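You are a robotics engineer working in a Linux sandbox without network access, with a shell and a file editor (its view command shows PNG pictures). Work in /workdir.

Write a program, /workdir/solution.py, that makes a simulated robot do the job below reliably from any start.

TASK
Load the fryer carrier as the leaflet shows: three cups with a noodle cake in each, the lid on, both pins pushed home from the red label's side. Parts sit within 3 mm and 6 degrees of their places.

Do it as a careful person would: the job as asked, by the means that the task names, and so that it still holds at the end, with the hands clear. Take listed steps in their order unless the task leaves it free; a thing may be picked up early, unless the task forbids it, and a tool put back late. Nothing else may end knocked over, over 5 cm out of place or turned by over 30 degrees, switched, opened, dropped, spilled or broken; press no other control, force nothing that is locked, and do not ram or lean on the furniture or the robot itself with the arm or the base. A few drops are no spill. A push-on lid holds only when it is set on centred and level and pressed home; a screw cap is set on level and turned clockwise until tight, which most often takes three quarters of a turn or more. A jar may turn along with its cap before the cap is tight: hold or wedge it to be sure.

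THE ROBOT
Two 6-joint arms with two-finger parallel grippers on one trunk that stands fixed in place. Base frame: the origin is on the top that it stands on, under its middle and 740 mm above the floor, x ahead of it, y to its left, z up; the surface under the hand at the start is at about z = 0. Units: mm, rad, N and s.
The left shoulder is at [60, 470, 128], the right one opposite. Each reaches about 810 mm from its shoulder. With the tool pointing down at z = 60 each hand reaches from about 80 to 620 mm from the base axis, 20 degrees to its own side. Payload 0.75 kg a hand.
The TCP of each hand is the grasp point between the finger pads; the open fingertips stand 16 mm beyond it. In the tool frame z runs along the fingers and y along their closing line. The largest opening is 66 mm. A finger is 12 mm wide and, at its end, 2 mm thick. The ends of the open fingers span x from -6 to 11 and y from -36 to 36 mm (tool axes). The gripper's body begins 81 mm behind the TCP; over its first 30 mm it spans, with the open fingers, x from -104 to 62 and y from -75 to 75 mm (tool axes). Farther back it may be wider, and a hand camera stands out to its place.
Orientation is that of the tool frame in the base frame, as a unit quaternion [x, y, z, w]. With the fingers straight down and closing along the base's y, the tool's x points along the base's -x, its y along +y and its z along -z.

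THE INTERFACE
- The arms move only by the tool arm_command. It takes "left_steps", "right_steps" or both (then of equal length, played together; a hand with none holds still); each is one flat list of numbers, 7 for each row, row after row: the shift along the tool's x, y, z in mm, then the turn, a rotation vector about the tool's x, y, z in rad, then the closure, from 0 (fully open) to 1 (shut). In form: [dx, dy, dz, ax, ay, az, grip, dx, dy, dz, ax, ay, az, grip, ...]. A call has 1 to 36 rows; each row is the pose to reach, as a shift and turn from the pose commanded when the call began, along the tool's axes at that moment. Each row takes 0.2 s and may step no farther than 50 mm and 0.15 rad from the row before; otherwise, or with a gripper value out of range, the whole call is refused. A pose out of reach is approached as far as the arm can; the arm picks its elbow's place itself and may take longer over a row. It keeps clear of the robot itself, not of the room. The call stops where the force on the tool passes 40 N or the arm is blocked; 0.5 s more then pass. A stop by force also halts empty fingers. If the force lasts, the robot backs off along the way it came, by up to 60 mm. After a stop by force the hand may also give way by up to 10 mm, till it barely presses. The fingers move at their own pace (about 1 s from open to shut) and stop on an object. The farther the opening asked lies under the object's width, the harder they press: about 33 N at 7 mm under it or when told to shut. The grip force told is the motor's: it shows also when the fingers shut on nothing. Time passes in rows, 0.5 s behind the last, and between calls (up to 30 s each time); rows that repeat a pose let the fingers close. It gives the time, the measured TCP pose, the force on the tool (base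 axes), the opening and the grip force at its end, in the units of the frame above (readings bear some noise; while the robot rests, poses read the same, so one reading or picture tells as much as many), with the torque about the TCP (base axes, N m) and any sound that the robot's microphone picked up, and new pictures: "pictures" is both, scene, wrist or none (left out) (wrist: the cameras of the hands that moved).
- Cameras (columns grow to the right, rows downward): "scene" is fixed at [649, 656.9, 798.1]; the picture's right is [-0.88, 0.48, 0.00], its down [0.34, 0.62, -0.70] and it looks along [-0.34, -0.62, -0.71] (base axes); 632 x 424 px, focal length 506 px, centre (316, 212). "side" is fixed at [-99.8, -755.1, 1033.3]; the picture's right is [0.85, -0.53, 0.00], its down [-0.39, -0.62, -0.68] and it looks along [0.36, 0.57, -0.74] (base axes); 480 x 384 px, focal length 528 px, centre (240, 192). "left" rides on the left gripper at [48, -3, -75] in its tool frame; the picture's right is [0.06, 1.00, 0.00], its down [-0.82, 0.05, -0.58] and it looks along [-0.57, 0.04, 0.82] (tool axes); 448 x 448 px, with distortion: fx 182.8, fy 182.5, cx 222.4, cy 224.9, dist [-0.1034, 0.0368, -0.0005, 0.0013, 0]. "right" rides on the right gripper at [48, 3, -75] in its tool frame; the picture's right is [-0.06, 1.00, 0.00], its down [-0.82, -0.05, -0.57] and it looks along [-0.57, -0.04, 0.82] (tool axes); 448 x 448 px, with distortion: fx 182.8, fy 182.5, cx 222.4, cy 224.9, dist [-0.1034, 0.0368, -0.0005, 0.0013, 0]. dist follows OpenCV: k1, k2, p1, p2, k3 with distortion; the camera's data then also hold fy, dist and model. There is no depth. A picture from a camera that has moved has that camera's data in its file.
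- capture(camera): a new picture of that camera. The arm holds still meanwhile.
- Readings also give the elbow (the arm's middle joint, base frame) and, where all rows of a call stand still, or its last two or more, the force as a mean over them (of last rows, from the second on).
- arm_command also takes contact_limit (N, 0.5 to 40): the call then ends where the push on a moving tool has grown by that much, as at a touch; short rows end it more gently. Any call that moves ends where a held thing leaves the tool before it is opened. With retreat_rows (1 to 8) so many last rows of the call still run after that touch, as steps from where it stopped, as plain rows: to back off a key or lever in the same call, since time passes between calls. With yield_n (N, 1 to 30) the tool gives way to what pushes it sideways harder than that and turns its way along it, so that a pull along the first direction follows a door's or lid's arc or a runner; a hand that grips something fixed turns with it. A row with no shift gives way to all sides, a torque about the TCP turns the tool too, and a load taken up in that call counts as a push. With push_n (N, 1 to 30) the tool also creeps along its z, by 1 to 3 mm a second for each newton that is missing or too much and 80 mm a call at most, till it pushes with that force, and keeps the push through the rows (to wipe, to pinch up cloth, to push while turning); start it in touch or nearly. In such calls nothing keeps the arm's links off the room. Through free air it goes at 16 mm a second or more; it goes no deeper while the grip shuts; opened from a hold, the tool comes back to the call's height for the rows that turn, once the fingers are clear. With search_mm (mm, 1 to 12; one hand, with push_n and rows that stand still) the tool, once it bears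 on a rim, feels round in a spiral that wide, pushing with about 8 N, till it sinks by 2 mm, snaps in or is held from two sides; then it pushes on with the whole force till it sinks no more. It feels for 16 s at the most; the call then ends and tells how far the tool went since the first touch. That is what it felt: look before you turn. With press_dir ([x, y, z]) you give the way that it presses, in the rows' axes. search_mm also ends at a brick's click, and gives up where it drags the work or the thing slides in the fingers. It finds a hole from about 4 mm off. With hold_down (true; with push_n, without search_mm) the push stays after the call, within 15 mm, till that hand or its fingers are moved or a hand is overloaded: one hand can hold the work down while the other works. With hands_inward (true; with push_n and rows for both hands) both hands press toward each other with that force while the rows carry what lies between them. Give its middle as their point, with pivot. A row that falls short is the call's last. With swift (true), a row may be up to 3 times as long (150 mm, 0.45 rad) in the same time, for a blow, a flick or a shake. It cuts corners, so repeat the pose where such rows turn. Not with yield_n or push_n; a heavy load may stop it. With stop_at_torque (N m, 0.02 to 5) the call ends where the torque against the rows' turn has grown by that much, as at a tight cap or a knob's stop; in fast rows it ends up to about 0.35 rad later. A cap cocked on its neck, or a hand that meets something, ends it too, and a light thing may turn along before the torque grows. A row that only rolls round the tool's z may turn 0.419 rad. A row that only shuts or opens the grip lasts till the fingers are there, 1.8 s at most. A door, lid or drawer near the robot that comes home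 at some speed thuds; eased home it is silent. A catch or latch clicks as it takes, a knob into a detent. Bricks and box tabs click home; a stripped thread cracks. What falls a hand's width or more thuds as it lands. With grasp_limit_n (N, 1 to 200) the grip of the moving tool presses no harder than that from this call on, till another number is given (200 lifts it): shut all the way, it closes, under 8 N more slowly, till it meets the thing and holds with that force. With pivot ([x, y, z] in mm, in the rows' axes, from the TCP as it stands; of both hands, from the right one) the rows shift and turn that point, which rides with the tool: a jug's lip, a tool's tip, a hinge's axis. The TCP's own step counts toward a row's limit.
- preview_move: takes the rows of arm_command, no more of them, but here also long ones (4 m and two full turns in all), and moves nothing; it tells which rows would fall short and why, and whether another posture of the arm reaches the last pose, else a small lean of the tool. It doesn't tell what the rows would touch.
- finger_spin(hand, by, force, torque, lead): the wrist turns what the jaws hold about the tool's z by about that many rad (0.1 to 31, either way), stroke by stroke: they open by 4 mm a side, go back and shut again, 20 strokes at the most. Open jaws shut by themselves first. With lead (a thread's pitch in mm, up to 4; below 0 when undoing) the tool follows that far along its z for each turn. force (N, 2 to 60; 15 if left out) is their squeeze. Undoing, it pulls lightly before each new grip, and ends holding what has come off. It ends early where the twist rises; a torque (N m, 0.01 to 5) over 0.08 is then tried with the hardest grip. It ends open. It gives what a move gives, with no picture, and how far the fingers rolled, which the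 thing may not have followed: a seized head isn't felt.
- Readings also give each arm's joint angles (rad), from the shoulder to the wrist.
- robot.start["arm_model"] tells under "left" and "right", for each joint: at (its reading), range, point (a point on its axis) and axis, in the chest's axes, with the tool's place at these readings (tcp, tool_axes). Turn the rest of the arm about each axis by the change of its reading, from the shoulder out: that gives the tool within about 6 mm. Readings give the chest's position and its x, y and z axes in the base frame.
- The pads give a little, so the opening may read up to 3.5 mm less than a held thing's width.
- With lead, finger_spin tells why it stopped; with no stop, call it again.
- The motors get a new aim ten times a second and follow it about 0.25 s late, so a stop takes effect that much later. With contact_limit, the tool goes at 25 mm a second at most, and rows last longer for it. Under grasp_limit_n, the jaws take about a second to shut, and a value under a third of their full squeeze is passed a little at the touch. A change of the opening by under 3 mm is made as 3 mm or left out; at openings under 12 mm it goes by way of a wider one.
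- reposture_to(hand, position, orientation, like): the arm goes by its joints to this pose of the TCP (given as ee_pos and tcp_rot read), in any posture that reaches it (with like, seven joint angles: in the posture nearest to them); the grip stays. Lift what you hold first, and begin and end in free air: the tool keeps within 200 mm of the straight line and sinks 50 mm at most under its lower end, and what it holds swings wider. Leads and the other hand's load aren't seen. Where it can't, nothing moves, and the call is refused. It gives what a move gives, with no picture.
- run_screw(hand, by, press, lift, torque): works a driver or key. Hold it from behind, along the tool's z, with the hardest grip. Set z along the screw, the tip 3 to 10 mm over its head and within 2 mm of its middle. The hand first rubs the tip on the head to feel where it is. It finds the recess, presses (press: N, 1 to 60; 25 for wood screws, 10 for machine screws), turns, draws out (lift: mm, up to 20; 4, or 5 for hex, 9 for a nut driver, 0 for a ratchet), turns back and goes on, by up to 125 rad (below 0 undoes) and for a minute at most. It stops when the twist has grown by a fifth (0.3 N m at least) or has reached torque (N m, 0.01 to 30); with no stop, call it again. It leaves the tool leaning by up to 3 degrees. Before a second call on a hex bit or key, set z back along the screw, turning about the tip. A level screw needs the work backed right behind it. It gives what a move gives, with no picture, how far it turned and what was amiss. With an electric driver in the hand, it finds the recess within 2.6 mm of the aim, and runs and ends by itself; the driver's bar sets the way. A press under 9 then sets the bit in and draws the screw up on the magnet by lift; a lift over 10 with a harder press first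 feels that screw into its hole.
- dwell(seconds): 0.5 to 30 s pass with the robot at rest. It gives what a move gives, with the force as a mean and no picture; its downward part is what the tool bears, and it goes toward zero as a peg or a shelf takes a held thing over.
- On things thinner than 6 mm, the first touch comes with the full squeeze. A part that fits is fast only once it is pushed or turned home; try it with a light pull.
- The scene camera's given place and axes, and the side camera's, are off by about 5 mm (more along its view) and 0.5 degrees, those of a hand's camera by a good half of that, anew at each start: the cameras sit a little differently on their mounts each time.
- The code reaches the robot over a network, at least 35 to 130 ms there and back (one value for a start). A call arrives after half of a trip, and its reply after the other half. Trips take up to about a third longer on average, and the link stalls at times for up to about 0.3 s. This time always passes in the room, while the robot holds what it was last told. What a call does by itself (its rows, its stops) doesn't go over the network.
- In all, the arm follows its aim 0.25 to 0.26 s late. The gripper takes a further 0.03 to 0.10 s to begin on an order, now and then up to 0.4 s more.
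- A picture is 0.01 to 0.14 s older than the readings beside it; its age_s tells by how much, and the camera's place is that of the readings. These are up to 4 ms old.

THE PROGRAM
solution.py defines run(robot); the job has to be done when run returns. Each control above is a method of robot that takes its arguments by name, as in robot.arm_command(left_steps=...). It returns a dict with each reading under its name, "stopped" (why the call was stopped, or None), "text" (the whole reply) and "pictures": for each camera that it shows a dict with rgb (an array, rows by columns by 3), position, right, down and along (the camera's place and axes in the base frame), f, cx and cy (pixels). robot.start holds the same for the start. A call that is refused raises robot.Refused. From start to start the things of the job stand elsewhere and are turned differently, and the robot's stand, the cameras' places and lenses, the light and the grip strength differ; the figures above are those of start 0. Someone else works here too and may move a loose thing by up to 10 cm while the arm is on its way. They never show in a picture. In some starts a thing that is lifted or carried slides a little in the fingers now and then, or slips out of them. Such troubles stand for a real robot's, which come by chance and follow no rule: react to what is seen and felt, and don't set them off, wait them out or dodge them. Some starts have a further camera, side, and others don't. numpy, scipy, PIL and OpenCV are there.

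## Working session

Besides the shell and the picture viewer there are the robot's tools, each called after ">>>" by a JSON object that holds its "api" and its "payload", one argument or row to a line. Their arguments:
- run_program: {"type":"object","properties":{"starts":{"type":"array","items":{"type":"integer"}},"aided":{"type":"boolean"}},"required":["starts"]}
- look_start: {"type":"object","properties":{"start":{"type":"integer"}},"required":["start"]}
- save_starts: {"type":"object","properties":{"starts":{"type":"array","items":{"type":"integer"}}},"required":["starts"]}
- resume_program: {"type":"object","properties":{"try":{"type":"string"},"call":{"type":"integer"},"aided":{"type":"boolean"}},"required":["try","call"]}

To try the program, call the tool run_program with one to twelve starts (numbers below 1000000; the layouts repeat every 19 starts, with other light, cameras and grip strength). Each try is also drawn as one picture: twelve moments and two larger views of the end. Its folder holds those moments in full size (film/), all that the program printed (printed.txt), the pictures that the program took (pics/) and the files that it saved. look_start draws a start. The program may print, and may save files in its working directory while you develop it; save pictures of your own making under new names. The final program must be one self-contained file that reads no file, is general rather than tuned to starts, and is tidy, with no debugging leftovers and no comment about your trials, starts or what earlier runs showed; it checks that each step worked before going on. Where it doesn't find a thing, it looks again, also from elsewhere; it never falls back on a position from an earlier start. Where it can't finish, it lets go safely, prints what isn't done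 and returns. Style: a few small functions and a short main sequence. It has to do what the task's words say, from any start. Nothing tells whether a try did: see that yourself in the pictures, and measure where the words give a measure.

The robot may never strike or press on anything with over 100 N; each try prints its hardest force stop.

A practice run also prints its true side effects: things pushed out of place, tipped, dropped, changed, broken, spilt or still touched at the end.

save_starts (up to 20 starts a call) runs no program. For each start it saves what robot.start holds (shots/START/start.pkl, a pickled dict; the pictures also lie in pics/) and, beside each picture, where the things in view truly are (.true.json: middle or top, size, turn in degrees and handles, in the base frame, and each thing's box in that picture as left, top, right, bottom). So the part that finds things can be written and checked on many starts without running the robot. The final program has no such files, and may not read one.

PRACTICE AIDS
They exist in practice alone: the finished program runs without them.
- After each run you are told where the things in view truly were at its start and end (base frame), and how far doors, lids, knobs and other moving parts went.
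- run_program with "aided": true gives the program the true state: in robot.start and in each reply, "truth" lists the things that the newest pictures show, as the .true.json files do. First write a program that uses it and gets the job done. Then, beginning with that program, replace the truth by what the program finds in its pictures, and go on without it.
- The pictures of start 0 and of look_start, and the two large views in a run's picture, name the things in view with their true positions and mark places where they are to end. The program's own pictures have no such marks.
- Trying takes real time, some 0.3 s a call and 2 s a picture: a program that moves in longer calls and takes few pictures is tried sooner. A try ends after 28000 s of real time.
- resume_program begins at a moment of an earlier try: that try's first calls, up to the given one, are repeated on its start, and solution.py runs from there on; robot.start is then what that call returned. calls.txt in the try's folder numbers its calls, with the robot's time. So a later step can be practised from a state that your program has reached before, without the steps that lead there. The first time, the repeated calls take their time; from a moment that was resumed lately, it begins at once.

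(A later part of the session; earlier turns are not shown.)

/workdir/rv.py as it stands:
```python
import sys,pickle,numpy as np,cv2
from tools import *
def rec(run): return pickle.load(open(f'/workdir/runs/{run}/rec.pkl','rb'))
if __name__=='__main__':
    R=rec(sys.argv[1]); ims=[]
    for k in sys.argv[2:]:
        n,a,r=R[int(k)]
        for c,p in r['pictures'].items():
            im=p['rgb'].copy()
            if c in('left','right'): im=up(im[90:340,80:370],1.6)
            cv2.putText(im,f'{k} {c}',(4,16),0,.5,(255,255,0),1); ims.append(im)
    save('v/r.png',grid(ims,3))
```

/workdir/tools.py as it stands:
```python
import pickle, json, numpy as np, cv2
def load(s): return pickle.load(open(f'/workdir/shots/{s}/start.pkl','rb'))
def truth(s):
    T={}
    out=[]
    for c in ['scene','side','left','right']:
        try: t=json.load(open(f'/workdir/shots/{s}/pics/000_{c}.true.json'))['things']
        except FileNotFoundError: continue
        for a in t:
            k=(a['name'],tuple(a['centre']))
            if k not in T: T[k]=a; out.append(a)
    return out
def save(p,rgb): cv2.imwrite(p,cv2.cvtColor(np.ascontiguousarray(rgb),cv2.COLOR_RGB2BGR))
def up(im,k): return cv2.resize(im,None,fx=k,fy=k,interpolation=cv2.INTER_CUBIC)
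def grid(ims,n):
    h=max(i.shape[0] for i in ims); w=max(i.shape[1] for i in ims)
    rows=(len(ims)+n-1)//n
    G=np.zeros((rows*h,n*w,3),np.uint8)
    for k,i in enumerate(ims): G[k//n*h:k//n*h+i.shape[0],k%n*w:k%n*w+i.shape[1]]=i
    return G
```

```bash
cd /workdir && cat runs/010_start0/printed.txt | head -20; grep -v " fit " runs/010_start0/log.txt | cut -c1-230
```

```text
Done: finding the parts
   call 49 cpu 4 rier(364,50,43|-90,0)
PICK [49] cup right cost 1.4 [195.7  27.   43.1] pitch 0.05 [ 1.3  0.6  1.3 -0.1  1.2  0.8]
  settle True 1 [ 0.7 -1.1 -0.9] [-0.1 -0.2 -0.1]
  lower [57] True 2 [-0.5 -1.7 -2.9] [-0.4  0.2  0.3] [0.4, 2.6, 3.5]
  settle True 1 [ 0.1 -1.1 -0.9] [-0.4  0.1 -0.2]
  fingers [59] right 0 54.7 9.4
  settle True 4 [-0.2 -0.4 -1.8] [-0.1  0.1 -0. ]
  lower [72] True 2 [1.4 0.1 1.5] [ 0.1 -0.1  0.1] [0.4, 3.2, 10.8]
Done: cup 1
   call 76 cpu 8 rier(364,50,43|-90,0) cup(290,-17,31|70,0)
PICK [76] cup left cost 1.2 [255.9 415.5  43.1] pitch 0.05 [ 0.3 -0.3  2.6  0.   0.8  0.6]
  settle True 1 [-1.2  0.5 -1.2] [ 0.3  0.1 -0.2]
  lower [86] True 2 [-0.6  0.2 -0.4] [-0.3 -0.3  0.5] [1.6, -0.1, 5.5]
  settle True 0 [-0.6  0.2 -0.4] [-0.3 -0.3  0.5]
  fingers [87] left 0 55.5 10.0
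  settle True 3 [ 0.   0.6 -0.6] [-0.2  0.2  0.1]
  lower [99] True 2 [1.3 0.1 2.2] [-0.   0.   0.1] [1.6, -2.3, 8.0]
Done: cup 2
   call 103 cpu 11 rier(364,50,43|-90,0) cup(291,50,31|-157,0) cup(290,-17,31|70,0)
PICK [103] cup left cost 1.2 [296.  276.   43.1] pitch 0.05 [ 0.7 -0.   2.2  0.   0.9  0.8]
  settle True 1 [-1.1  0.6 -0.7] [0.1 0.  0.1]
  lower [112] True 2 [ 0.3  1.  -2. ] [-0.1  0.1  0.2] [2.8, -1.3, 5.5]
  settle True 1 [-0.3  0.6 -1.3] [0.3 0.1 0.2]
  fingers [114] left 0 55.5 9.5
  settle True 2 [-0.2  0.6 -1.7] [0.1 0.2 0.1]
  lower [125] True 2 [ 0.6 -0.4  2. ] [-0.1 -0.1  0. ] [1.5, -2.1, 12.0]
Done: cup 3
   call 129 cpu 14 rier(364,50,43|-90,0) cup(290,117,31|-169,0) cup(291,50,31|-157,0) cup(290,-17,31|70,0)
PICK [129] cake right cost 2.0 [ 302.5 -273.1   41.1] pitch 0.05 [ 0.7  0.   2.2 -0.   0.9 -0.7]
  settle True 2 [-0.4 -0.1 -1.7] [ 0.1  0.2 -0.1]
  lower [140] True 2 [ 0.1 -0.  -0.8] [-0.3 -0.1  0.1] [0.7, 1.3, 6.0]
  settle True 0 [ 0.1 -0.  -0.8] [-0.3 -0.1  0.1]
  fingers [141] right 0 38.4 1.5
  settle True 4 [-0.6  0.3 -0.9] [-0.3 -0.3 -0. ]
  lower [154] True 2 [ 0.3 -0.1 -3.6] [-0.3  0.   0.2] [-3.4, -6.9, 0.0]
  settle True 2 [ 0.2 -0.2 -1.1] [-0.   0.3 -0.4]
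Done: cake 1
   call 159 cpu 18 rier(364,50,43|-90,0) cup(290,117,31|-169,0) cup(291,50,31|-157,0) cake(287,-17,30|-40,0) cup(289,-18,31|71,0)
PICK [159] cake right cost 2.9 [ 374.5 -209.5   41.1] pitch 0.45 [ 0.7  0.1  2.2  0.1  0.4 -0.2]
  settle True 3 [ 0.8 -1.2 -0.4] [0.2 0.1 0.3]
  lower [170] True 2 [ 0.1  0.4 -0.4] [-0.2 -0.   0. ] [1.0, 0.8, 4.1]
  settle True 0 [ 0.1  0.4 -0.4] [-0.2 -0.   0. ]
  fingers [171] right 0 39.5 0.9
  settle True 2 [ 0.4  0.6 -0.1] [-0.  -0.1  0.1]
  lower [183] True 3 [-1.1 -0.1 -1. ] [-0.1  0.3  0.1] [1.9, 2.0, 5.3]
Done: cake 2
   call 186 cpu 22 rier(365,50,43|-90,0) cup(291,117,31|-169,0) cup(291,50,31|-167,0) cake(287,-17,30|-40,0) cup(290,-18,31|71,0) cake(291,49,30|6,0)
PICK [186] cake right cost 4.0 [ 245.1 -196.3   40.6] pitch 0.62 [ 1.  -0.1  2.6  0.6  0.1 -0.8]
  settle True 1 [-0.7 -0.9  0.2] [-0.3 -0.1 -0.2]
  lower [195] True 2 [-1.  -1.5 -2. ] [-0.3  0.2  0.1] [2.2, -0.4, 4.1]
  settle True 1 [ 1.3  0.1 -0.1] [-0.  -0.3 -0. ]
  fingers [197] right 0 36.9 3.3
  settle True 1 [ 0.4 -0.3  0.2] [-0.  -0.2  0.2]
  lower [208] True 3 [-1.   0.4 -1.4] [0.  0.  0.1] [3.5, 10.2, -1.9]
Done: cake 3
   call 212 cpu 25 rier(365,50,43|-90,0) cup(290,119,31|-171,0) cake(290,118,30|-79,0) cup(291,50,31|-167,0) cake(287,-17,30|-40,0) cup(290,-18,31|71,0) cake(291,49,30|6,0)
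PICK [212] lid left cost 1.3 [542.9 279.5  27.1] pitch 0.05 [0.4 0.6 1.3 0.  1.1 0.2]
  settle True 3 [-0.2  0.6 -1.1] [-0.1  0.3  0.1]
  lower [223] True 2 [0.2 0.3 0.2] [-0.  -0.2  0.1] [3.0, -0.9, 4.5]
  settle True 0 [0.2 0.3 0.2] [-0.  -0.2  0.1]
  fingers [224] left 0 15.6 32.9
  settle True 2 [-0.1  0.4 -2.4] [ 0.1  0.  -0.1]
  lower [236] True 2 [-0.  -0.4  0.6] [-0.1 -0.  -0.1] [2.0, -3.2, 5.4]
Done: lid
   call 240 cpu 27 rier(365,50,43|-90,0) cup(290,119,31|-171,0) cake(290,118,30|-79,0) cup(291,50,31|-167,0) cake(287,-17,30|-40,0) cup(290,-18,31|71,0) cake(291,49,30|6,0) lid(291,50,70|90,0)
PICK [240] pin left cost 1.1 [174.5 240.4  20.6] pitch 0.05 [ 1.1 -0.1  2.4 -0.   0.8  1.7]
  settle True 3 [ 0.8 -0.6 -0.2] [0.1 0.2 0.1]
  lower [250] True 2 [-0.1 -1.5  0.1] [-0.  -0.2 -0.1] [1.8, -0.7, 6.1]
  settle True 0 [-0.1 -1.5  0.1] [-0.  -0.2 -0.1]
  fingers [251] left 0 17.5 33.0
  lower [259] True 2 [-0.5 -0.  -0.5] [0.1 0.1 0. ] [1.0, -4.5, 12.6]
PICK [261] pin right cost 9.3 [161.5  -0.   20.6] pitch 0.05 [ 1.4  0.6  1.5 -0.1  1.1  1.4]
  settle True 4 [ 0.1 -0.8  0.1] [-0.1  0.1  0. ]
  lower [274] True 2 [ 0.6 -0.5 -0.7] [ 0.1 -0.2 -0.1] [1.2, 3.0, 4.7]
  settle True 0 [ 0.6 -0.5 -0.7] [ 0.1 -0.2 -0.1]
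  fingers [275] right 0 17.5 32.7
  fingers [282] left 0 0.0 26.1
  settle True 2 [ 0.1  2.2 -3.1] [0.5 0.  0.2]
  lower [287] True 2 [-1.  -0.5  0.6] [-0.2  0.1 -0.2] [2.5, -1.0, 5.8]
  settle True 2 [ 0.5 -0.6 -0.1] [ 0.3  0.2 -0.2]
  settle True 3 [ 0.3 -0.4  0.9] [-0.1 -0.1 -0.4]
  lower [325] True 2 [-0.4 -0.5 -0.3] [0.1 0.2 0.1] [0.9, 1.9, 4.9]
  settle True 0 [-0.4 -0.5 -0.3] [0.1 0.2 0.1]
  fingers [326] right 0 39.9 33.3
Done: pin 1
   call 330 cpu 42 rier(363,49,43|-90,0) cup(289,118,31|-171,0) cake(290,118,30|-80,0) cup(289,49,31|-167,0) cake(286,-17,30|-40,0) cup(288,-18,31|70,0) cake(289,48,30|5,0) lid(290,49,70|90,0) pin(285,-63,67|-90,1)
PICK [330] pin left cost 9.1 [182.  179.5  20.6] pitch 0.05 [ 1.1  0.1  2.2  0.1  0.8 -1.5]
  settle True 2 [-0.3 -0.1  0.5] [0.1 0.3 0.1]
  lower [342] True 2 [-0.3  1.9 -2.4] [ 0.3  0.3 -0.2] [1.0, 0.4, 5.4]
  settle True 2 [-0.5 -0.6  0.2] [-0.   0.1  0.2]
  fingers [345] left 0 17.5 32.6
  fingers [353] right 0 0.0 19.2
  settle True 1 [-0.1 -0.6 -0.2] [-0.   0.4 -0.1]
  lower [357] True 2 [-0.4  1.   1.7] [ 0.  -0.3  0.1] [1.6, 2.2, 6.5]
  settle True 3 [ 0.5  0.7 -0.1] [0.3 0.1 0. ]
  settle True 1 [-0.4  0.3  0.3] [ 0.1  0.1 -0. ]
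  lower [392] True 2 [ 0.8 -0.2  0.3] [-0.2 -0.3  0.1] [1.0, -1.9, 5.9]
  settle True 0 [ 0.8 -0.2  0.3] [-0.2 -0.3  0.1]
  fingers [393] left 0 39.9 32.9
Done: pin 2
   call 397 cpu 48 rier(360,51,43|-89,0) cup(285,119,31|-170,0) cake(285,118,30|-79,0) cup(286,50,31|-166,0) cake(284,-17,30|-39,0) cup(286,-18,31|72,0) cake(286,49,30|7,0) lid(287,50,70|91,0) pin(284,-62,67|-89,1) pin(281,162,67|
```

View /workdir/runs/010_start0/film.png

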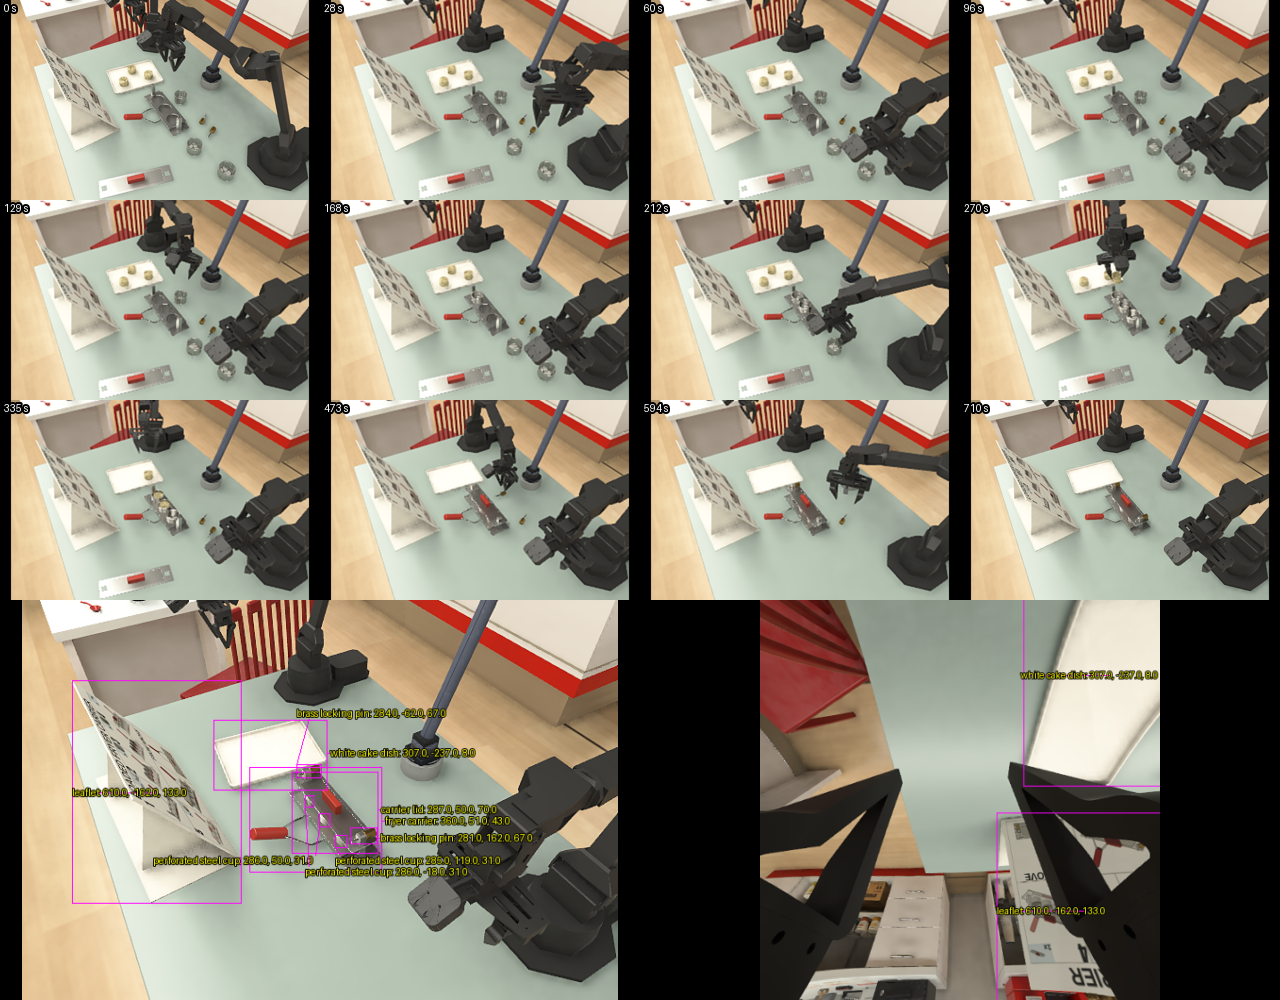

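>>> {"api": "run_program", "payload": {
  "starts": [20,21,22,24,25,26,27,30],
  "aided": true
}}

```text
start 20: the program ran to its end; ended at 813 s after 482 calls; force stops 0; side effects: none; picture: runs/011_start20/film.png
truly, at the start (base frame, mm): fryer carrier middle [401.0, 121.0, 43.0], turned -95.0 degrees; perforated steel cup middle [207.0, 345.0, 23.0], turned 79.0 degrees; small noodle cake middle [256.0, -163.0, 22.0], turned -76.0 degrees; perforated steel cup middle [216.0, 189.0, 23.0], turned 138.0 degrees; small noodle cake middle [337.0, -220.0, 22.0], turned -36.0 degrees; perforated steel cup middle [254.0, 454.0, 23.0], turned 18.0 degrees; small noodle cake middle [382.0, -132.0, 22.0], turned 4.0 degrees; carrier lid middle [522.0, 368.0, 16.0], turned -171.0 degrees; brass locking pin middle [78.0, 284.0, 9.0], turned 172.0 degrees; brass locking pin middle [78.0, 124.0, 9.0], turned 170.0 degrees; white cake dish middle [328.0, -183.0, 8.0], turned -76.0 degrees; leaflet middle [663.0, -164.0, 133.0], turned -86.0 degrees
truly, at the end (base frame, mm): fryer carrier middle [395.0, 123.0, 43.0], turned -95.0 degrees; perforated steel cup middle [314.0, 62.0, 31.0], turned 59.0 degrees; small noodle cake middle [321.0, 128.0, 30.0], turned -157.0 degrees; perforated steel cup middle [320.0, 130.0, 31.0], turned 180.0 degrees; small noodle cake middle [328.0, 200.0, 30.0], turned 29.0 degrees; perforated steel cup middle [326.0, 198.0, 31.0], turned -63.0 degrees; small noodle cake middle [312.0, 62.0, 30.0], turned 34.0 degrees; carrier lid middle [320.0, 130.0, 70.0], turned 85.0 degrees; brass locking pin middle [327.0, 241.0, 67.0], turned -96.0 degrees; brass locking pin middle [308.0, 18.0, 67.0], turned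 -95.0 degrees; white cake dish middle [328.0, -183.0, 8.0], turned -76.0 degrees
[113] Setback: the cup doesn't go in
[123] Setback: no cup can be brought to its place

start 21: the program ran to its end; ended at 351 s after 257 calls; force stops 0; side effects: none; picture: runs/011_start21/film.png
truly, at the start (base frame, mm): fryer carrier middle [285.0, 138.0, 43.0], turned 95.0 degrees; perforated steel cup middle [50.0, 333.0, 23.0], turned -113.0 degrees; small noodle cake middle [130.0, -205.0, 22.0], turned -84.0 degrees; perforated steel cup middle [229.0, 444.0, 23.0], turned 106.0 degrees; small noodle cake middle [202.0, -273.0, 22.0], turned -44.0 degrees; perforated steel cup middle [322.0, 449.0, 23.0], turned 180.0 degrees; small noodle cake middle [260.0, -192.0, 22.0], turned -4.0 degrees; carrier lid middle [512.0, 251.0, 16.0], turned -69.0 degrees; brass locking pin middle [472.0, -3.0, 9.0], turned 4.0 degrees; brass locking pin middle [236.0, -47.0, 9.0], turned -55.0 degrees; leaflet middle [625.0, -125.0, 133.0], turned -89.0 degrees; white cake dish middle [199.0, -236.0, 8.0], turned -84.0 degrees
truly, at the end (base frame, mm): fryer carrier middle [285.0, 138.0, 43.0], turned 95.0 degrees; perforated steel cup middle [50.0, 333.0, 23.0], turned -113.0 degrees; small noodle cake middle [130.0, -205.0, 22.0], turned -84.0 degrees; perforated steel cup middle [359.0, 144.0, 31.0], turned -29.0 degrees; small noodle cake middle [202.0, -273.0, 22.0], turned -44.0 degrees; perforated steel cup middle [354.0, 211.0, 31.0], turned 124.0 degrees; small noodle cake middle [260.0, -192.0, 22.0], turned -4.0 degrees; carrier lid middle [512.0, 251.0, 16.0], turned -69.0 degrees; brass locking pin middle [472.0, -3.0, 9.0], turned 4.0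 degrees; brass locking pin middle [236.0, -47.0, 9.0], turned -55.0 degrees; white cake dish middle [199.0, -236.0, 8.0], turned -84.0 degrees
[80] Setback: the cup needs another grasp
[94] Setback: the hand doesn't get down to the cup
[107] Setback: the hand doesn't get down to the cup
[154] Setback: the hand doesn't get down to the cup
[174] Setback: the hand doesn't get down to the cup
[194] Setback: the hand doesn't get down to the cup
[214] Setback: the hand doesn't get down to the cup
[234] Setback: the hand doesn't get down to the cup
[254] Setback: the hand doesn't get down to the cup
[254] Not done: cup 3, cake 1, cake 2, cake 3, lid, pin 1, pin 2

start 22: the program ran to its end; ended at 898 s after 493 calls; force stops 0; side effects: none; picture: runs/011_start22/film.png
truly, at the start (base frame, mm): fryer carrier middle [429.0, 16.0, 43.0], turned -92.0 degrees; perforated steel cup middle [254.0, 18.0, 23.0], turned -108.0 degrees; small noodle cake middle [327.0, -252.0, 22.0], turned -104.0 degrees; perforated steel cup middle [400.0, 343.0, 23.0], turned 8.0 degrees; small noodle cake middle [371.0, -341.0, 22.0], turned -64.0 degrees; perforated steel cup middle [403.0, 257.0, 23.0], turned -117.0 degrees; small noodle cake middle [453.0, -284.0, 22.0], turned -24.0 degrees; carrier lid middle [583.0, 311.0, 16.0], turned 42.0 degrees; brass locking pin middle [145.0, 256.0, 9.0], turned 19.0 degrees; brass locking pin middle [244.0, -80.0, 9.0], turned -29.0 degrees; white cake dish middle [380.0, -304.0, 8.0], turned -104.0 degrees
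truly, at the end (base frame, mm): fryer carrier middle [433.0, -35.0, 43.0], turned -87.0 degrees; perforated steel cup middle [362.0, -108.0, 31.0], turned -72.0 degrees; perforated steel cup middle [358.0, -40.0, 31.0], turned -4.0 degrees; small noodle cake middle [352.0, 26.0, 30.0], turned -38.0 degrees; perforated steel cup middle [354.0, 28.0, 31.0], turned -143.0 degrees; small noodle cake middle [357.0, -38.0, 30.0], turned 48.0 degrees; carrier lid middle [357.0, -39.0, 70.0], turned -87.0 degrees; brass locking pin middle [349.0, 73.0, 67.0], turned -88.0 degrees; brass locking pin middle [361.0, -151.0, 67.0], turned -87.0 degrees; white cake dish middle [380.0, -304.0, 8.0], turned -104.0 degrees
[35] Setback: the carrier is not seen well
[311] Setback: the pin doesn't go in

start 24: the program ran to its end; ended at 732 s after 409 calls; force stops 0; side effects: none; picture: runs/011_start24/film.png
truly, at the start (base frame, mm): fryer carrier middle [428.0, 1.0, 43.0], turned -87.0 degrees; perforated steel cup middle [114.0, 87.0, 23.0], turned -75.0 degrees; small noodle cake middle [343.0, -266.0, 22.0], turned -90.0 degrees; perforated steel cup middle [206.0, 16.0, 23.0], turned -152.0 degrees; small noodle cake middle [407.0, -342.0, 22.0], turned -50.0 degrees; perforated steel cup middle [475.0, 232.0, 23.0], turned 89.0 degrees; small noodle cake middle [473.0, -267.0, 22.0], turned -10.0 degrees; carrier lid middle [589.0, 324.0, 16.0], turned -90.0 degrees; brass locking pin middle [230.0, 371.0, 9.0], turned -162.0 degrees; brass locking pin middle [288.0, 248.0, 9.0], turned -36.0 degrees; white cake dish middle [407.0, -304.0, 8.0], turned -90.0 degrees; leaflet middle [675.0, -181.0, 133.0], turned -89.0 degrees
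truly, at the end (base frame, mm): fryer carrier middle [425.0, 1.0, 43.0], turned -88.0 degrees; perforated steel cup middle [348.0, 66.0, 31.0], turned -68.0 degrees; small noodle cake middle [348.0, -2.0, 30.0], turned -97.0 degrees; perforated steel cup middle [353.0, -70.0, 31.0], turned -81.0 degrees; small noodle cake middle [346.0, 64.0, 30.0], turned -3.0 degrees; perforated steel cup middle [350.0, -3.0, 31.0], turned 82.0 degrees; small noodle cake middle [353.0, -68.0, 30.0], turned 83.0 degrees; carrier lid middle [350.0, -1.0, 70.0], turned -88.0 degrees; brass locking pin middle [344.0, 110.0, 67.0], turned -88.0 degrees; brass locking pin middle [352.0, -114.0, 67.0], turned -88.0 degrees; white cake dish middle [407.0, -304.0, 8.0], turned -90.0 degrees

start 25: the program ran to its end; ended at 558 s after 311 calls; force stops 0; side effects: none; picture: runs/011_start25/film.png
truly, at the start (base frame, mm): fryer carrier middle [419.0, 110.0, 43.0], turned -1.0 degrees; perforated steel cup middle [164.0, 266.0, 23.0], turned 141.0 degrees; small noodle cake middle [204.0, -105.0, 22.0], turned -113.0 degrees; perforated steel cup middle [393.0, 329.0, 23.0], turned -6.0 degrees; small noodle cake middle [234.0, -200.0, 22.0], turned -73.0 degrees; perforated steel cup middle [342.0, 409.0, 23.0], turned -92.0 degrees; small noodle cake middle [324.0, -157.0, 22.0], turned -33.0 degrees; carrier lid middle [613.0, 391.0, 16.0], turned 162.0 degrees; brass locking pin middle [215.0, 120.0, 9.0], turned -72.0 degrees; brass locking pin middle [240.0, 35.0, 9.0], turned -95.0 degrees; white cake dish middle [249.0, -165.0, 8.0], turned -113.0 degrees; leaflet middle [670.0, -70.0, 133.0], turned -89.0 degrees
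truly, at the end (base frame, mm): fryer carrier middle [418.0, 111.0, 43.0], turned -1.0 degrees; perforated steel cup middle [416.0, 35.0, 31.0], turned 144.0 degrees; small noodle cake middle [483.0, 36.0, 30.0], turned -81.0 degrees; perforated steel cup middle [349.0, 37.0, 31.0], turned -37.0 degrees; small noodle cake middle [415.0, 35.0, 30.0], turned -71.0 degrees; perforated steel cup middle [484.0, 35.0, 31.0], turned -125.0 degrees; small noodle cake middle [348.0, 39.0, 30.0], turned -41.0 degrees; carrier lid middle [416.0, 36.0, 70.0], turned 179.0 degrees; brass locking pin middle [215.0, 120.0, 9.0], turned -72.0 degrees; brass locking pin middle [529.0, 22.0, 67.0], turned 0.0 degrees; white cake dish middle [249.0, -165.0, 8.0], turned -113.0 degrees
[53] Setback: the cup is not where it was
[308] Setback: a pin is out of reach
[310] Setback: a pin is out of reach
[310] Setback: a pin is out of reach
[310] Setback: a pin is out of reach
[310] Setback: a pin is out of reach
[310] Setback: a pin is out of reach
[310] Not done: pin 1, pin 2

start 26: the program crashed; ended at 379 s after 214 calls; force stops 2, the hardest at 45 N; side effects: carrier cup is still touched; picture: runs/011_start26/film.png
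truly, at the start (base frame, mm): fryer carrier middle [398.0, 87.0, 43.0], turned -91.0 degrees; perforated steel cup middle [206.0, 337.0, 23.0], turned 31.0 degrees; small noodle cake middle [182.0, -169.0, 22.0], turned -76.0 degrees; perforated steel cup middle [168.0, 91.0, 23.0], turned -142.0 degrees; small noodle cake middle [263.0, -226.0, 22.0], turned -36.0 degrees; perforated steel cup middle [406.0, 289.0, 23.0], turned 12.0 degrees; small noodle cake middle [308.0, -138.0, 22.0], turned 4.0 degrees; carrier lid middle [633.0, 316.0, 16.0], turned 82.0 degrees; brass locking pin middle [236.0, 240.0, 9.0], turned -14.0 degrees; brass locking pin middle [130.0, 197.0, 9.0], turned -168.0 degrees; white cake dish middle [254.0, -189.0, 8.0], turned -76.0 degrees; leaflet middle [664.0, -102.0, 133.0], turned -95.0 degrees
truly, at the end (base frame, mm): fryer carrier middle [396.0, 90.0, 43.0], turned -92.0 degrees; perforated steel cup middle [319.0, 24.0, 31.0], turned 14.0 degrees; small noodle cake middle [182.0, -169.0, 22.0], turned -76.0 degrees; perforated steel cup middle [216.0, 90.0, 103.0], turned -138.0 degrees; small noodle cake middle [263.0, -226.0, 22.0], turned -36.0 degrees; perforated steel cup middle [217.0, 89.0, 57.0], turned 132.0 degrees; small noodle cake middle [308.0, -138.0, 22.0], turned 4.0 degrees; carrier lid middle [633.0, 316.0, 16.0], turned 82.0 degrees; brass locking pin middle [236.0, 240.0, 9.0], turned -14.0 degrees; brass locking pin middle [130.0, 197.0, 9.0], turned -168.0 degrees; white cake dish middle [254.0, -189.0, 8.0], turned -76.0 degrees
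[56] Setback: the cup is not where it was
[111] Setback: the cup doesn't sit in its place
[136] Setback: the left arm stopped in row 2 (left hand): the force on the tool passed its limit at 40 N (the readings are from after the stop); the commanded pose i
[148] Setback: no cup can be brought to its place
[170] Setback: the left arm stopped in row 2 (left hand): the force on the tool passed its limit at 45 N (the readings are from after the stop); the commanded pose i
[183] Setback: no cup can be brought to its place
[209] Setback: the cup has slipped
[209] Not done: cup 2, cup 3, cake 1, cake 2, cake 3, lid, pin 1, pin 2
[214] CRASH
Traceback (most recent call last):
  File "solution.py", line 1338, in run
    attempt(cell, *steps[0][1:])
    ~~~~~~~^^^^^^^^^^^^^^^^^^^^^
  File "solution.py", line 1319, in attempt
    return step(cell, *arguments)
  File "solution.py", line 1153, in set_in
    check_load(cell, arm, cell.capture(arm))
    ~~~~~~~~~~^^^^^^^^^^^^^^^^^^^^^^^^^^^^^^
  File "solution.py", line 1008, in check_load
    raise Setback(f"the {thing.kind.name} has slipped")
<run_path>.Setback: the cup has slipped

During handling of the above exception, another exception occurred:

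Traceback (most recent call last):
  File "solution.py", line 1437, in run
    try: _run(Tap(robot))
         ~~~~^^^^^^^^^^^^
  File "solution.py", line 1343, in run
    empty_hand(cell, arm)
    ~~~~~~~~~~^^^^^^^^^^^
  File "solution.py", line 1084, in empty_hand
    return put_down(cell, arm, spot)
  File "solution.py", line 1072, in put_down
    check_load(cell, arm, cell.capture(arm))
    ~~~~~~~~~~^^^^^^^^^^^^^^^^^^^^^^^^^^^^^^
  File "solution.py", line 1008, in check_load
    raise Setback(f"the {thing.kind.name} has slipped")
<run_path>.Setback: the cup has slipped

start 27: the program ran to its end; ended at 599 s after 328 calls; force stops 0; side effects: carrier cake is still touched; picture: runs/011_start27/film.png
truly, at the start (base frame, mm): fryer carrier middle [424.0, 12.0, 43.0], turned -92.0 degrees; perforated steel cup middle [211.0, 58.0, 23.0], turned 174.0 degrees; small noodle cake middle [341.0, -218.0, 22.0], turned -100.0 degrees; perforated steel cup middle [184.0, 246.0, 23.0], turned 65.0 degrees; small noodle cake middle [393.0, -302.0, 22.0], turned -60.0 degrees; perforated steel cup middle [621.0, 316.0, 23.0], turned 117.0 degrees; small noodle cake middle [470.0, -239.0, 22.0], turned -20.0 degrees; carrier lid middle [277.0, 364.0, 16.0], turned -178.0 degrees; brass locking pin middle [173.0, -47.0, 9.0], turned 84.0 degrees; brass locking pin middle [262.0, -33.0, 9.0], turned 17.0 degrees; white cake dish middle [399.0, -265.0, 8.0], turned -100.0 degrees; leaflet middle [675.0, -262.0, 133.0], turned -93.0 degrees
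truly, at the end (base frame, mm): fryer carrier middle [424.0, 11.0, 43.0], turned -92.0 degrees; perforated steel cup middle [347.0, -54.0, 31.0], turned 160.0 degrees; small noodle cake middle [347.0, -52.0, 30.0], turned -51.0 degrees; perforated steel cup middle [349.0, 14.0, 31.0], turned 109.0 degrees; small noodle cake middle [301.0, -474.0, 219.0], turned -87.0 degrees; perforated steel cup middle [352.0, 81.0, 31.0], turned 56.0 degrees; small noodle cake middle [347.0, 14.0, 30.0], turned -6.0 degrees; carrier lid middle [277.0, 364.0, 16.0], turned -178.0 degrees; brass locking pin middle [173.0, -47.0, 9.0], turned 84.0 degrees; brass locking pin middle [262.0, -33.0, 9.0], turned 17.0 degrees; white cake dish middle [399.0, -265.0, 8.0], turned -100.0 degrees; leaflet middle [675.0, -262.0, 133.0], turned -93.0 degrees
[102] Setback: the cup doesn't go in
[111] Setback: no cup can be brought to its place
[179] Setback: the cake is not where it was
[244] Setback: the cake is not where it was
[274] Setback: the cake doesn't sit in its place
[328] Not done: cake 3, lid, pin 1, pin 2

start 30: the program ran to its end; ended at 787 s after 419 calls; force stops 0; side effects: none; picture: runs/011_start30/film.png
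truly, at the start (base frame, mm): fryer carrier middle [357.0, 69.0, 43.0], turned -99.0 degrees; perforated steel cup middle [168.0, 162.0, 23.0], turned -121.0 degrees; small noodle cake middle [241.0, -219.0, 22.0], turned -93.0 degrees; perforated steel cup middle [165.0, 331.0, 23.0], turned 6.0 degrees; small noodle cake middle [303.0, -297.0, 22.0], turned -53.0 degrees; perforated steel cup middle [267.0, 291.0, 23.0], turned -75.0 degrees; small noodle cake middle [371.0, -225.0, 22.0], turned -13.0 degrees; carrier lid middle [501.0, 278.0, 16.0], turned -3.0 degrees; brass locking pin middle [41.0, 182.0, 9.0], turned -148.0 degrees; brass locking pin middle [163.0, 19.0, 9.0], turned -37.0 degrees; white cake dish middle [304.0, -259.0, 8.0], turned -93.0 degrees; leaflet middle [621.0, -193.0, 133.0], turned -91.0 degrees
truly, at the end (base frame, mm): fryer carrier middle [340.0, -9.0, 43.0], turned -100.0 degrees; perforated steel cup middle [255.0, -63.0, 31.0], turned -128.0 degrees; small noodle cake middle [278.0, 68.0, 30.0], turned -81.0 degrees; perforated steel cup middle [277.0, 71.0, 31.0], turned -82.0 degrees; small noodle cake middle [254.0, -63.0, 30.0], turned -16.0 degrees; perforated steel cup middle [266.0, 4.0, 31.0], turned -127.0 degrees; small noodle cake middle [265.0, 5.0, 30.0], turned 28.0 degrees; carrier lid middle [266.0, 3.0, 70.0], turned -100.0 degrees; brass locking pin middle [282.0, 114.0, 67.0], turned -100.0 degrees; brass locking pin middle [245.0, -107.0, 67.0], turned -100.0 degrees; white cake dish middle [304.0, -259.0, 8.0], turned -93.0 degrees; leaflet middle [621.0, -193.0, 133.0], turned -91.0 degrees
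[38] Setback: the carrier is not seen well
```

```bash
cd /workdir && cat > lg.sh <<'E'
#!/bin/bash
# lg.sh RUN FROM TO : log lines between two call numbers
awk -v a=$2 -v b=$3 '{ if (match($0,/\[[0-9]+\]/)) c=substr($0,RSTART+1,RLENGTH-2)+0; if (c>=a && c<=b) print }' runs/$1/log.txt | cut -c1-${4:-200}
E
chmod +x lg.sh; ./lg.sh 011_start20 85 135; echo; ./lg.sh 011_start21 70 112
```

```text
  fit 24 [86] obse cup 0.72 len 696 moved [ 0.4 -0.6  0.1] [ 0.1 -0.2  0. ] at [253.2 451.9   0.1]
  settle True 4 [ 0.8 -0.2  0.4] [ 0.  -0.3 -0.1]
  lower [92] True 2 [ 0.7  0.8 -1.5] [-0.1 -0.1  0.2] [1.0, -1.7, 7.6]
  settle True 0 [ 0.7  0.8 -1.5] [-0.1 -0.1  0.2]
  fingers [93] left 0 55.5 9.6
  fit 25 [95] meas cup 0.70 len 708 moved [-0.8  0.6  0.5] [ 0.7  0.7 -0. ] at [251.6 453.9  41.1]
  fit 26 [98] meas cup 0.74 len 719 moved [ 0.1 -0.1  0.2] [-0.3 -0.6 -0. ] at [322.9 125.9 124.5]
  fit 27 [98] obse carrier 0.68 len 1268 moved [0.2 0.6 0.6] [-0.1  0.1  0.2] at [323.  124.5   0.6]
  fit 28 [100] meas cup 0.72 len 722 moved [ 0.2 -0.3 -0.2] [-0.1 -0.4  0. ] at [324.9 121.9  38.9]
  fit 29 [100] obse carrier 0.68 len 1072 moved [-0.3 -1.1  1.1] [-0.5 -0.2  0. ] at [322.5 123.    1.1]
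  settle False 10 [ 0.2 -0.4  0.6] [-0.1 -0.1  0.3]
  lower [112] True 2 [ 0.1 -0.3  0.9] [-0.3 -0.  -0.1] [-0.8, -0.1, 11.9]
  fit 30 [113] meas cup 0.62 len 486 moved [ 2.2 -2.   4.9] [-9.1 -7.1  0.1] at [325.  121.3  12.4]
Setback: the cup doesn't go in
  fit 31 [118] meas cup 0.65 len 749 moved [-1.6  0.8  3.1] [-1.  -0.1  0.1] at [219.5  89.9  33.3]
  lower [121] True 3 [ 0.  -0.3  0.3] [-0.2 -0.1 -0.1] [0.4, -4.7, 10.8]
Setback: no cup can be brought to its place
PICK [125] cup left cost 1.3 [216.  187.   43.1] pitch 0.05 [ 1.1  0.1  2.2 -0.   0.9 -0.6]
  fit 32 [128] obse cup 0.65 len 476 moved [-3.3 -1.9 -0.1] [ 0.2  0.1 -0. ] at [212.7 187.1  -0.1]
  fit 33 [130] obse cup 0.69 len 691 moved [-0.3 -0.9 -0.1] [ 0.2  0.1 -0. ] at [212.8 186.2  -0.1]
  settle True 1 [ 0.1  0.3 -1.3] [ 0.3 -0.1 -0.3]
  lower [133] True 2 [ 0.3  0.6 -1.3] [ 0.2  0.2 -0.1] [1.2, -1.8, 6.4]
  settle True 0 [ 0.3  0.6 -1.3] [ 0.2  0.2 -0.1]
  fingers [134] left 0 55.5 10.6

  lower [70] True 2 [0.2 0.  1.6] [-0.1 -0.2  0.1] [1.8, -0.5, 10.4]
  fit 20 [71] meas cup 0.67 len 482 moved [ 0.4 -0.8 -0.3] [-0.7 -0.4  0. ] at [350.3 212.2   7.9]
  fit 21 [74] obse carrier 0.69 len 1652 moved [ 0.2  0.1 -0.5] [-0.1  0.   0.2] at [355.5 145.4  -0.5]
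  fit 22 [74] meas cup 0.57 len 456 moved [-1.1 -0.9 -3.6] [ 0.4  1.1 -0. ] at [348.4 212.2   4. ]
Done: cup 1
   call 74 cpu 7 rier(285,138,43|95,0) cup(354,211,31|124,0)
PICK [74] cup left cost 1.4 [230.7 445.   43.1] pitch 0.05 [ 0.2 -0.4  2.7 -0.   0.8  0.7]
  fit 23 [78] obse cup 0.66 len 478 moved [-5.6  1.6  0.3] [ 0.  -0.1  0. ] at [223.4 445.6   0.3]
  fit 24 [80] obse cup 0.74 len 668 moved [0.2 0.2 0.8] [ 0.  -0.1 -0. ] at [224.2 445.6   0.8]
Setback: the cup needs another grasp
PICK [82] cup left cost 1.5 [224.1 447.5  43.1] pitch 0.05 [ 0.2 -0.5  2.7 -0.   0.9  1.5]
  fit 25 [85] obse cup 0.67 len 475 moved [-1.1 -0.3 -0.2] [-0.2  0.1 -0. ] at [222.5 445.4  -0.2]
  fit 26 [87] obse cup 0.68 len 683 moved [-0.1 -0.4  0.5] [-0.2 -0.3 -0. ] at [223.4 445.2   0.5]
  settle True 2 [ 0.1 -0.  -0.4] [-0.1  0.1  0. ]
   [90] ["left hand out of reach, approached as far as the arm can: row 3 (row 3: the arm would meet the robot's body; short by 3.0 mm and 0.0 rad)"]
   [91] ["left hand out of reach, approached as far as the arm can: row 2 (row 2: the arm would meet the robot's body; short by 6.0 mm and 0.0 rad)"]
   [92] ["left hand out of reach, approached as far as the arm can: row 1 (row 1: the arm would meet the robot's body; short by 3.0 mm and 0.0 rad)"]
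   [93] ["left hand out of reach, approached as far as the arm can: row 1 (row 1: the arm would meet the robot's body; short by 4.0 mm and 0.0 rad)"]
   [94] ["left hand out of reach, approached as far as the arm can: row 1 (row 1: the arm would meet the robot's body; short by 3.0 mm and 0.0 rad)"]
  lower [94] False 5 [-1.   0.3 13.5] [-0.1  0.2 -0.1] [-1.2, 2.3, 7.3]
Setback: the hand doesn't get down to the cup
PICK [96] cup left cost 1.5 [223.7 447.5  43.1] pitch 0.05 [ 0.2 -0.5  2.7 -0.   0.9  1.5]
  fit 27 [99] obse cup 0.67 len 471 moved [ 0.2 -0.7 -0.2] [-0.2  0.  -0. ] at [223.4 444.9  -0.2]
  fit 28 [101] obse cup 0.69 len 683 moved [ 0.1 -0.1  0.6] [-0.1 -0.3 -0. ] at [223.2 445.5   0.6]
  settle True 1 [ 0.4 -0.4 -1.3] [ 0.1 -0.3  0.1]
   [103] ["left hand out of reach, approached as far as the arm can: row 4 (row 4: the arm would meet the robot's body; short by 7.0 mm and 0.0 rad)"]
   [104] ["left hand out of reach, approached as far as the arm can: row 1 (row 1: the arm would meet the robot's body; short by 4.0 mm and 0.0 rad)"]
   [105] ["left hand out of reach, approached as far as the arm can: row 1 (row 1: the arm would meet the robot's body; short by 4.0 mm and 0.0 rad)"]
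   [106] ["left hand out of reach, approached as far as the arm can: row 1 (row 1: the arm would meet the robot's body; short by 3.0 mm and 0.0 rad)"]
   [107] ["left hand out of reach, approached as far as the arm can: row 1 (row 1: the arm would meet the robot's body; short by 4.0 mm and 0.0 rad)"]
  lower [107] False 5 [ 0.8 -0.9 14.3] [ 0.  -0.  -0.1] [-1.5, -1.8, 7.0]
Setback: the hand doesn't get down to the cup
PICK [109] cup left cost 1.6 [222.9 447.6  43.1] pitch 0.05 [ 0.2 -0.4  2.7 -0.   0.9  1.8]
  fit 29 [112] obse cup 0.64 len 479 moved [-0.8 -0.3  0.2] [-0.2  0.1 -0. ] at [222.1 445.3   0.2]
```

```bash
cd /workdir && ./lg.sh 011_start26 48 140 170 | grep -v "settle True"; python3 rv.py 011_start20 100 113 118
```

```text
  fit 12 [50] obse carrier 0.70 len 1258 moved [0.3 1.4 0.9] [ 0.3 -0.1  0.1] at [325.6  87.7   0.9]
Done: finding the parts
   call 50 cpu 4 rier(398,87,43|-91,0)
PICK [50] cup left cost 1.4 [168.   89.   43.1] pitch 0.05 [ 1.3  0.3  1.9 -0.   1.  -0.3]
  fit 13 [54] obse cup 0.69 len 472 moved [ 1.1 -1.2 -0.1] [ 0.1 -0.  -0. ] at [169.1  89.8  -0.1]
  fit 14 [56] obse cup 0.00 len 683 moved [ 0.4 -1.7  0. ] [ 0.  0. -0.] at [169.2  88.3   0. ]
  fit 15 [56] obse cup 0.05 len 638 moved [-16.9  -1.3  -0. ] [ 0.  -0.  -0.1] at [151.9  88.7  -0. ]
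Setback: the cup is not where it was
PICK [58] cup left cost 1.4 [207.  335.3  43.1] pitch 0.05 [ 0.7 -0.3  2.6  0.   0.9 -0.3]
  fit 16 [61] obse cup 0.73 len 474 moved [ 3.7 -0.6 -0.7] [0.1 0.1 0. ] at [209.7 336.4  -0.7]
  fit 17 [63] obse cup 0.75 len 677 moved [ 0.5 -0.6 -0.2] [-0.  -0.1  0. ] at [210.  335.8  -0.2]
  lower [66] True 2 [-0.7 -0.7 -1.2] [ 0.1  0.  -0.2] [-0.2, -1.1, 7.6]
  fingers [67] left 0 55.4 9.7
  fit 18 [69] meas cup 0.74 len 698 moved [0.1 0.2 0.2] [-0.4 -0.3  0. ] at [210.1 336.7  41.2]
  fit 19 [72] meas cup 0.73 len 707 moved [0.1 0.7 0.4] [ 0.4 -0.2  0. ] at [324.2  19.6 127.1]
  fit 20 [72] obse carrier 0.75 len 1253 moved [-0.6 -0.4 -0. ] [ 0.1 -0.2  0.1] at [324.3  86.   -0. ]
  fit 21 [74] meas cup 0.72 len 697 moved [ 0.1  0.1 -0.1] [ 0.2 -0.3 -0. ] at [322.6  17.7  40.1]
  fit 22 [74] obse carrier 0.71 len 1171 moved [-0.4  0.1  0.2] [-0.2  0.2 -0.2] at [324.5  86.8   0.2]
  lower [80] True 2 [-0.4  0.3  2. ] [-0.  -0.1 -0.1] [2.7, -5.1, 7.3]
  fit 23 [81] meas cup 0.75 len 481 moved [-0.2  0.1  0.1] [ 0.3  0.1 -0. ] at [322.4  19.2   8.6]
  fit 24 [84] obse carrier 0.71 len 1669 moved [0.  0.4 0.5] [ 0.5 -0.3  0.3] at [324.9  87.2   0.5]
  fit 25 [84] meas cup 0.68 len 462 moved [-1.8 -0.9 -4.5] [1.  0.2 0. ] at [321.3  17.9   3.1]
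Done: cup 1
   call 84 cpu 11 rier(398,87,43|-91,0) cup(321,21,31|14,0)
PICK [84] cup left cost 1.2 [407.4 287.6  43.1] pitch 0.05 [ 0.5  0.2  1.9 -0.   1.  -0.3]
  fit 26 [88] obse cup 0.74 len 470 moved [ 3.1 -3.1 -0.1] [ 0.1  0.  -0. ] at [409.1 285.9  -0.1]
  fit 27 [90] obse cup 0.75 len 681 moved [0.5 0.2 0.3] [ 0.  -0.1  0. ] at [409.2 286.5   0.3]
  lower [93] True 2 [-0.8 -0.2 -2.4] [-0.   0.3 -0. ] [1.1, -1.2, 5.6]
  fingers [96] left 0 54.6 9.4
  fit 28 [98] meas cup 0.75 len 699 moved [-0.5  0.4  0.1] [-0.2  0.1 -0. ] at [409.4 286.6  38.7]
  fit 29 [101] meas cup 0.75 len 702 moved [-0.4 -0.3  0.4] [-0.2  0.3 -0. ] at [326.2  86.7 122.9]
  fit 30 [101] obse carrier 0.72 len 897 moved [ 0.5 -0.4 -0.4] [-0.   0.1 -0.2] at [325.3  86.7  -0.4]
  fit 31 [103] meas cup 0.70 len 698 moved [ 0.5  0.5 -0.6] [ 0.3 -0.5 -0. ] at [324.2  86.   38.8]
  fit 32 [103] obse carrier 0.72 len 705 moved [-0.5  0.  -0. ] [ 0.2  0.  -0. ] at [324.5  87.1  -0. ]
  lower [107] True 2 [0.7 0.  2.1] [-0.1  0.   0.1] [1.4, -0.8, 7.8]
  fit 33 [108] meas cup 0.70 len 488 moved [-0.3 -0.1  0.2] [-0.1  0.2 -0. ] at [325.3  86.8   8.9]
  fit 34 [111] obse carrier 0.72 len 1157 moved [0.3 0.  0.1] [0.  0.1 0.1] at [325.2  86.9   0.1]
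  fit 35 [111] meas cup 0.65 len 443 moved [ 0.3  0.2 -6.3] [-0.8  0.3  0. ] at [325.6  87.1   1.3]
Setback: the cup doesn't sit in its place
PICK [113] cup left cost 2.5 [87.4 90.6 43.1] pitch 0.05 [ 1.5  0.2  1.9 -0.1  1.   0.8]
  fit 36 [116] obse cup 0.75 len 480 moved [ 1.5 -0.5 -0.1] [-0.  0.  0.] at [87.5 91.5 -0.1]
  fit 37 [118] obse cup 0.75 len 680 moved [ 0.4  0.5 -0.2] [-0.  -0.1 -0. ] at [87.7 92.  -0.2]
  lower [122] True 2 [-0.5  0.4 -1.5] [ 0.3  0.2 -0.1] [-0.2, -2.3, 5.1]
  fingers [123] left 0 54.8 9.7
  fit 38 [125] meas cup 0.73 len 699 moved [ 0.1 -0.   0.9] [-0.7 -0.2 -0. ] at [87.1 91.1 42.7]
  fit 39 [128] meas cup 0.74 len 696 moved [-0.6  0.7  0.5] [ 0.8  0.7 -0. ] at [324.9  87.1 125.8]
  fit 40 [128] obse carrier 0.71 len 1145 moved [0.7 0.1 0.1] [-0.1  0.1 -0.1] at [325.9  87.    0.1]
  fit 41 [130] meas cup 0.73 len 684 moved [-0.5  0.7  6. ] [0.7 0.2 0. ] at [327.6  85.5  53.8]
  fit 42 [130] obse carrier 0.73 len 994 moved [-0.4  0.7  0.2] [-0.3  0.1  0.1] at [325.   87.7   0.2]
   [136] ['stopped in row 2 (left hand): the force on the tool passed its limit at 40 N (the readings are from after the stop); the commanded pose is now the measured one
Setback: the left arm stopped in row 2 (left hand): the force on the tool passed its limit at 40 N (the readings are from after the stop); the commanded pose is now the m
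```

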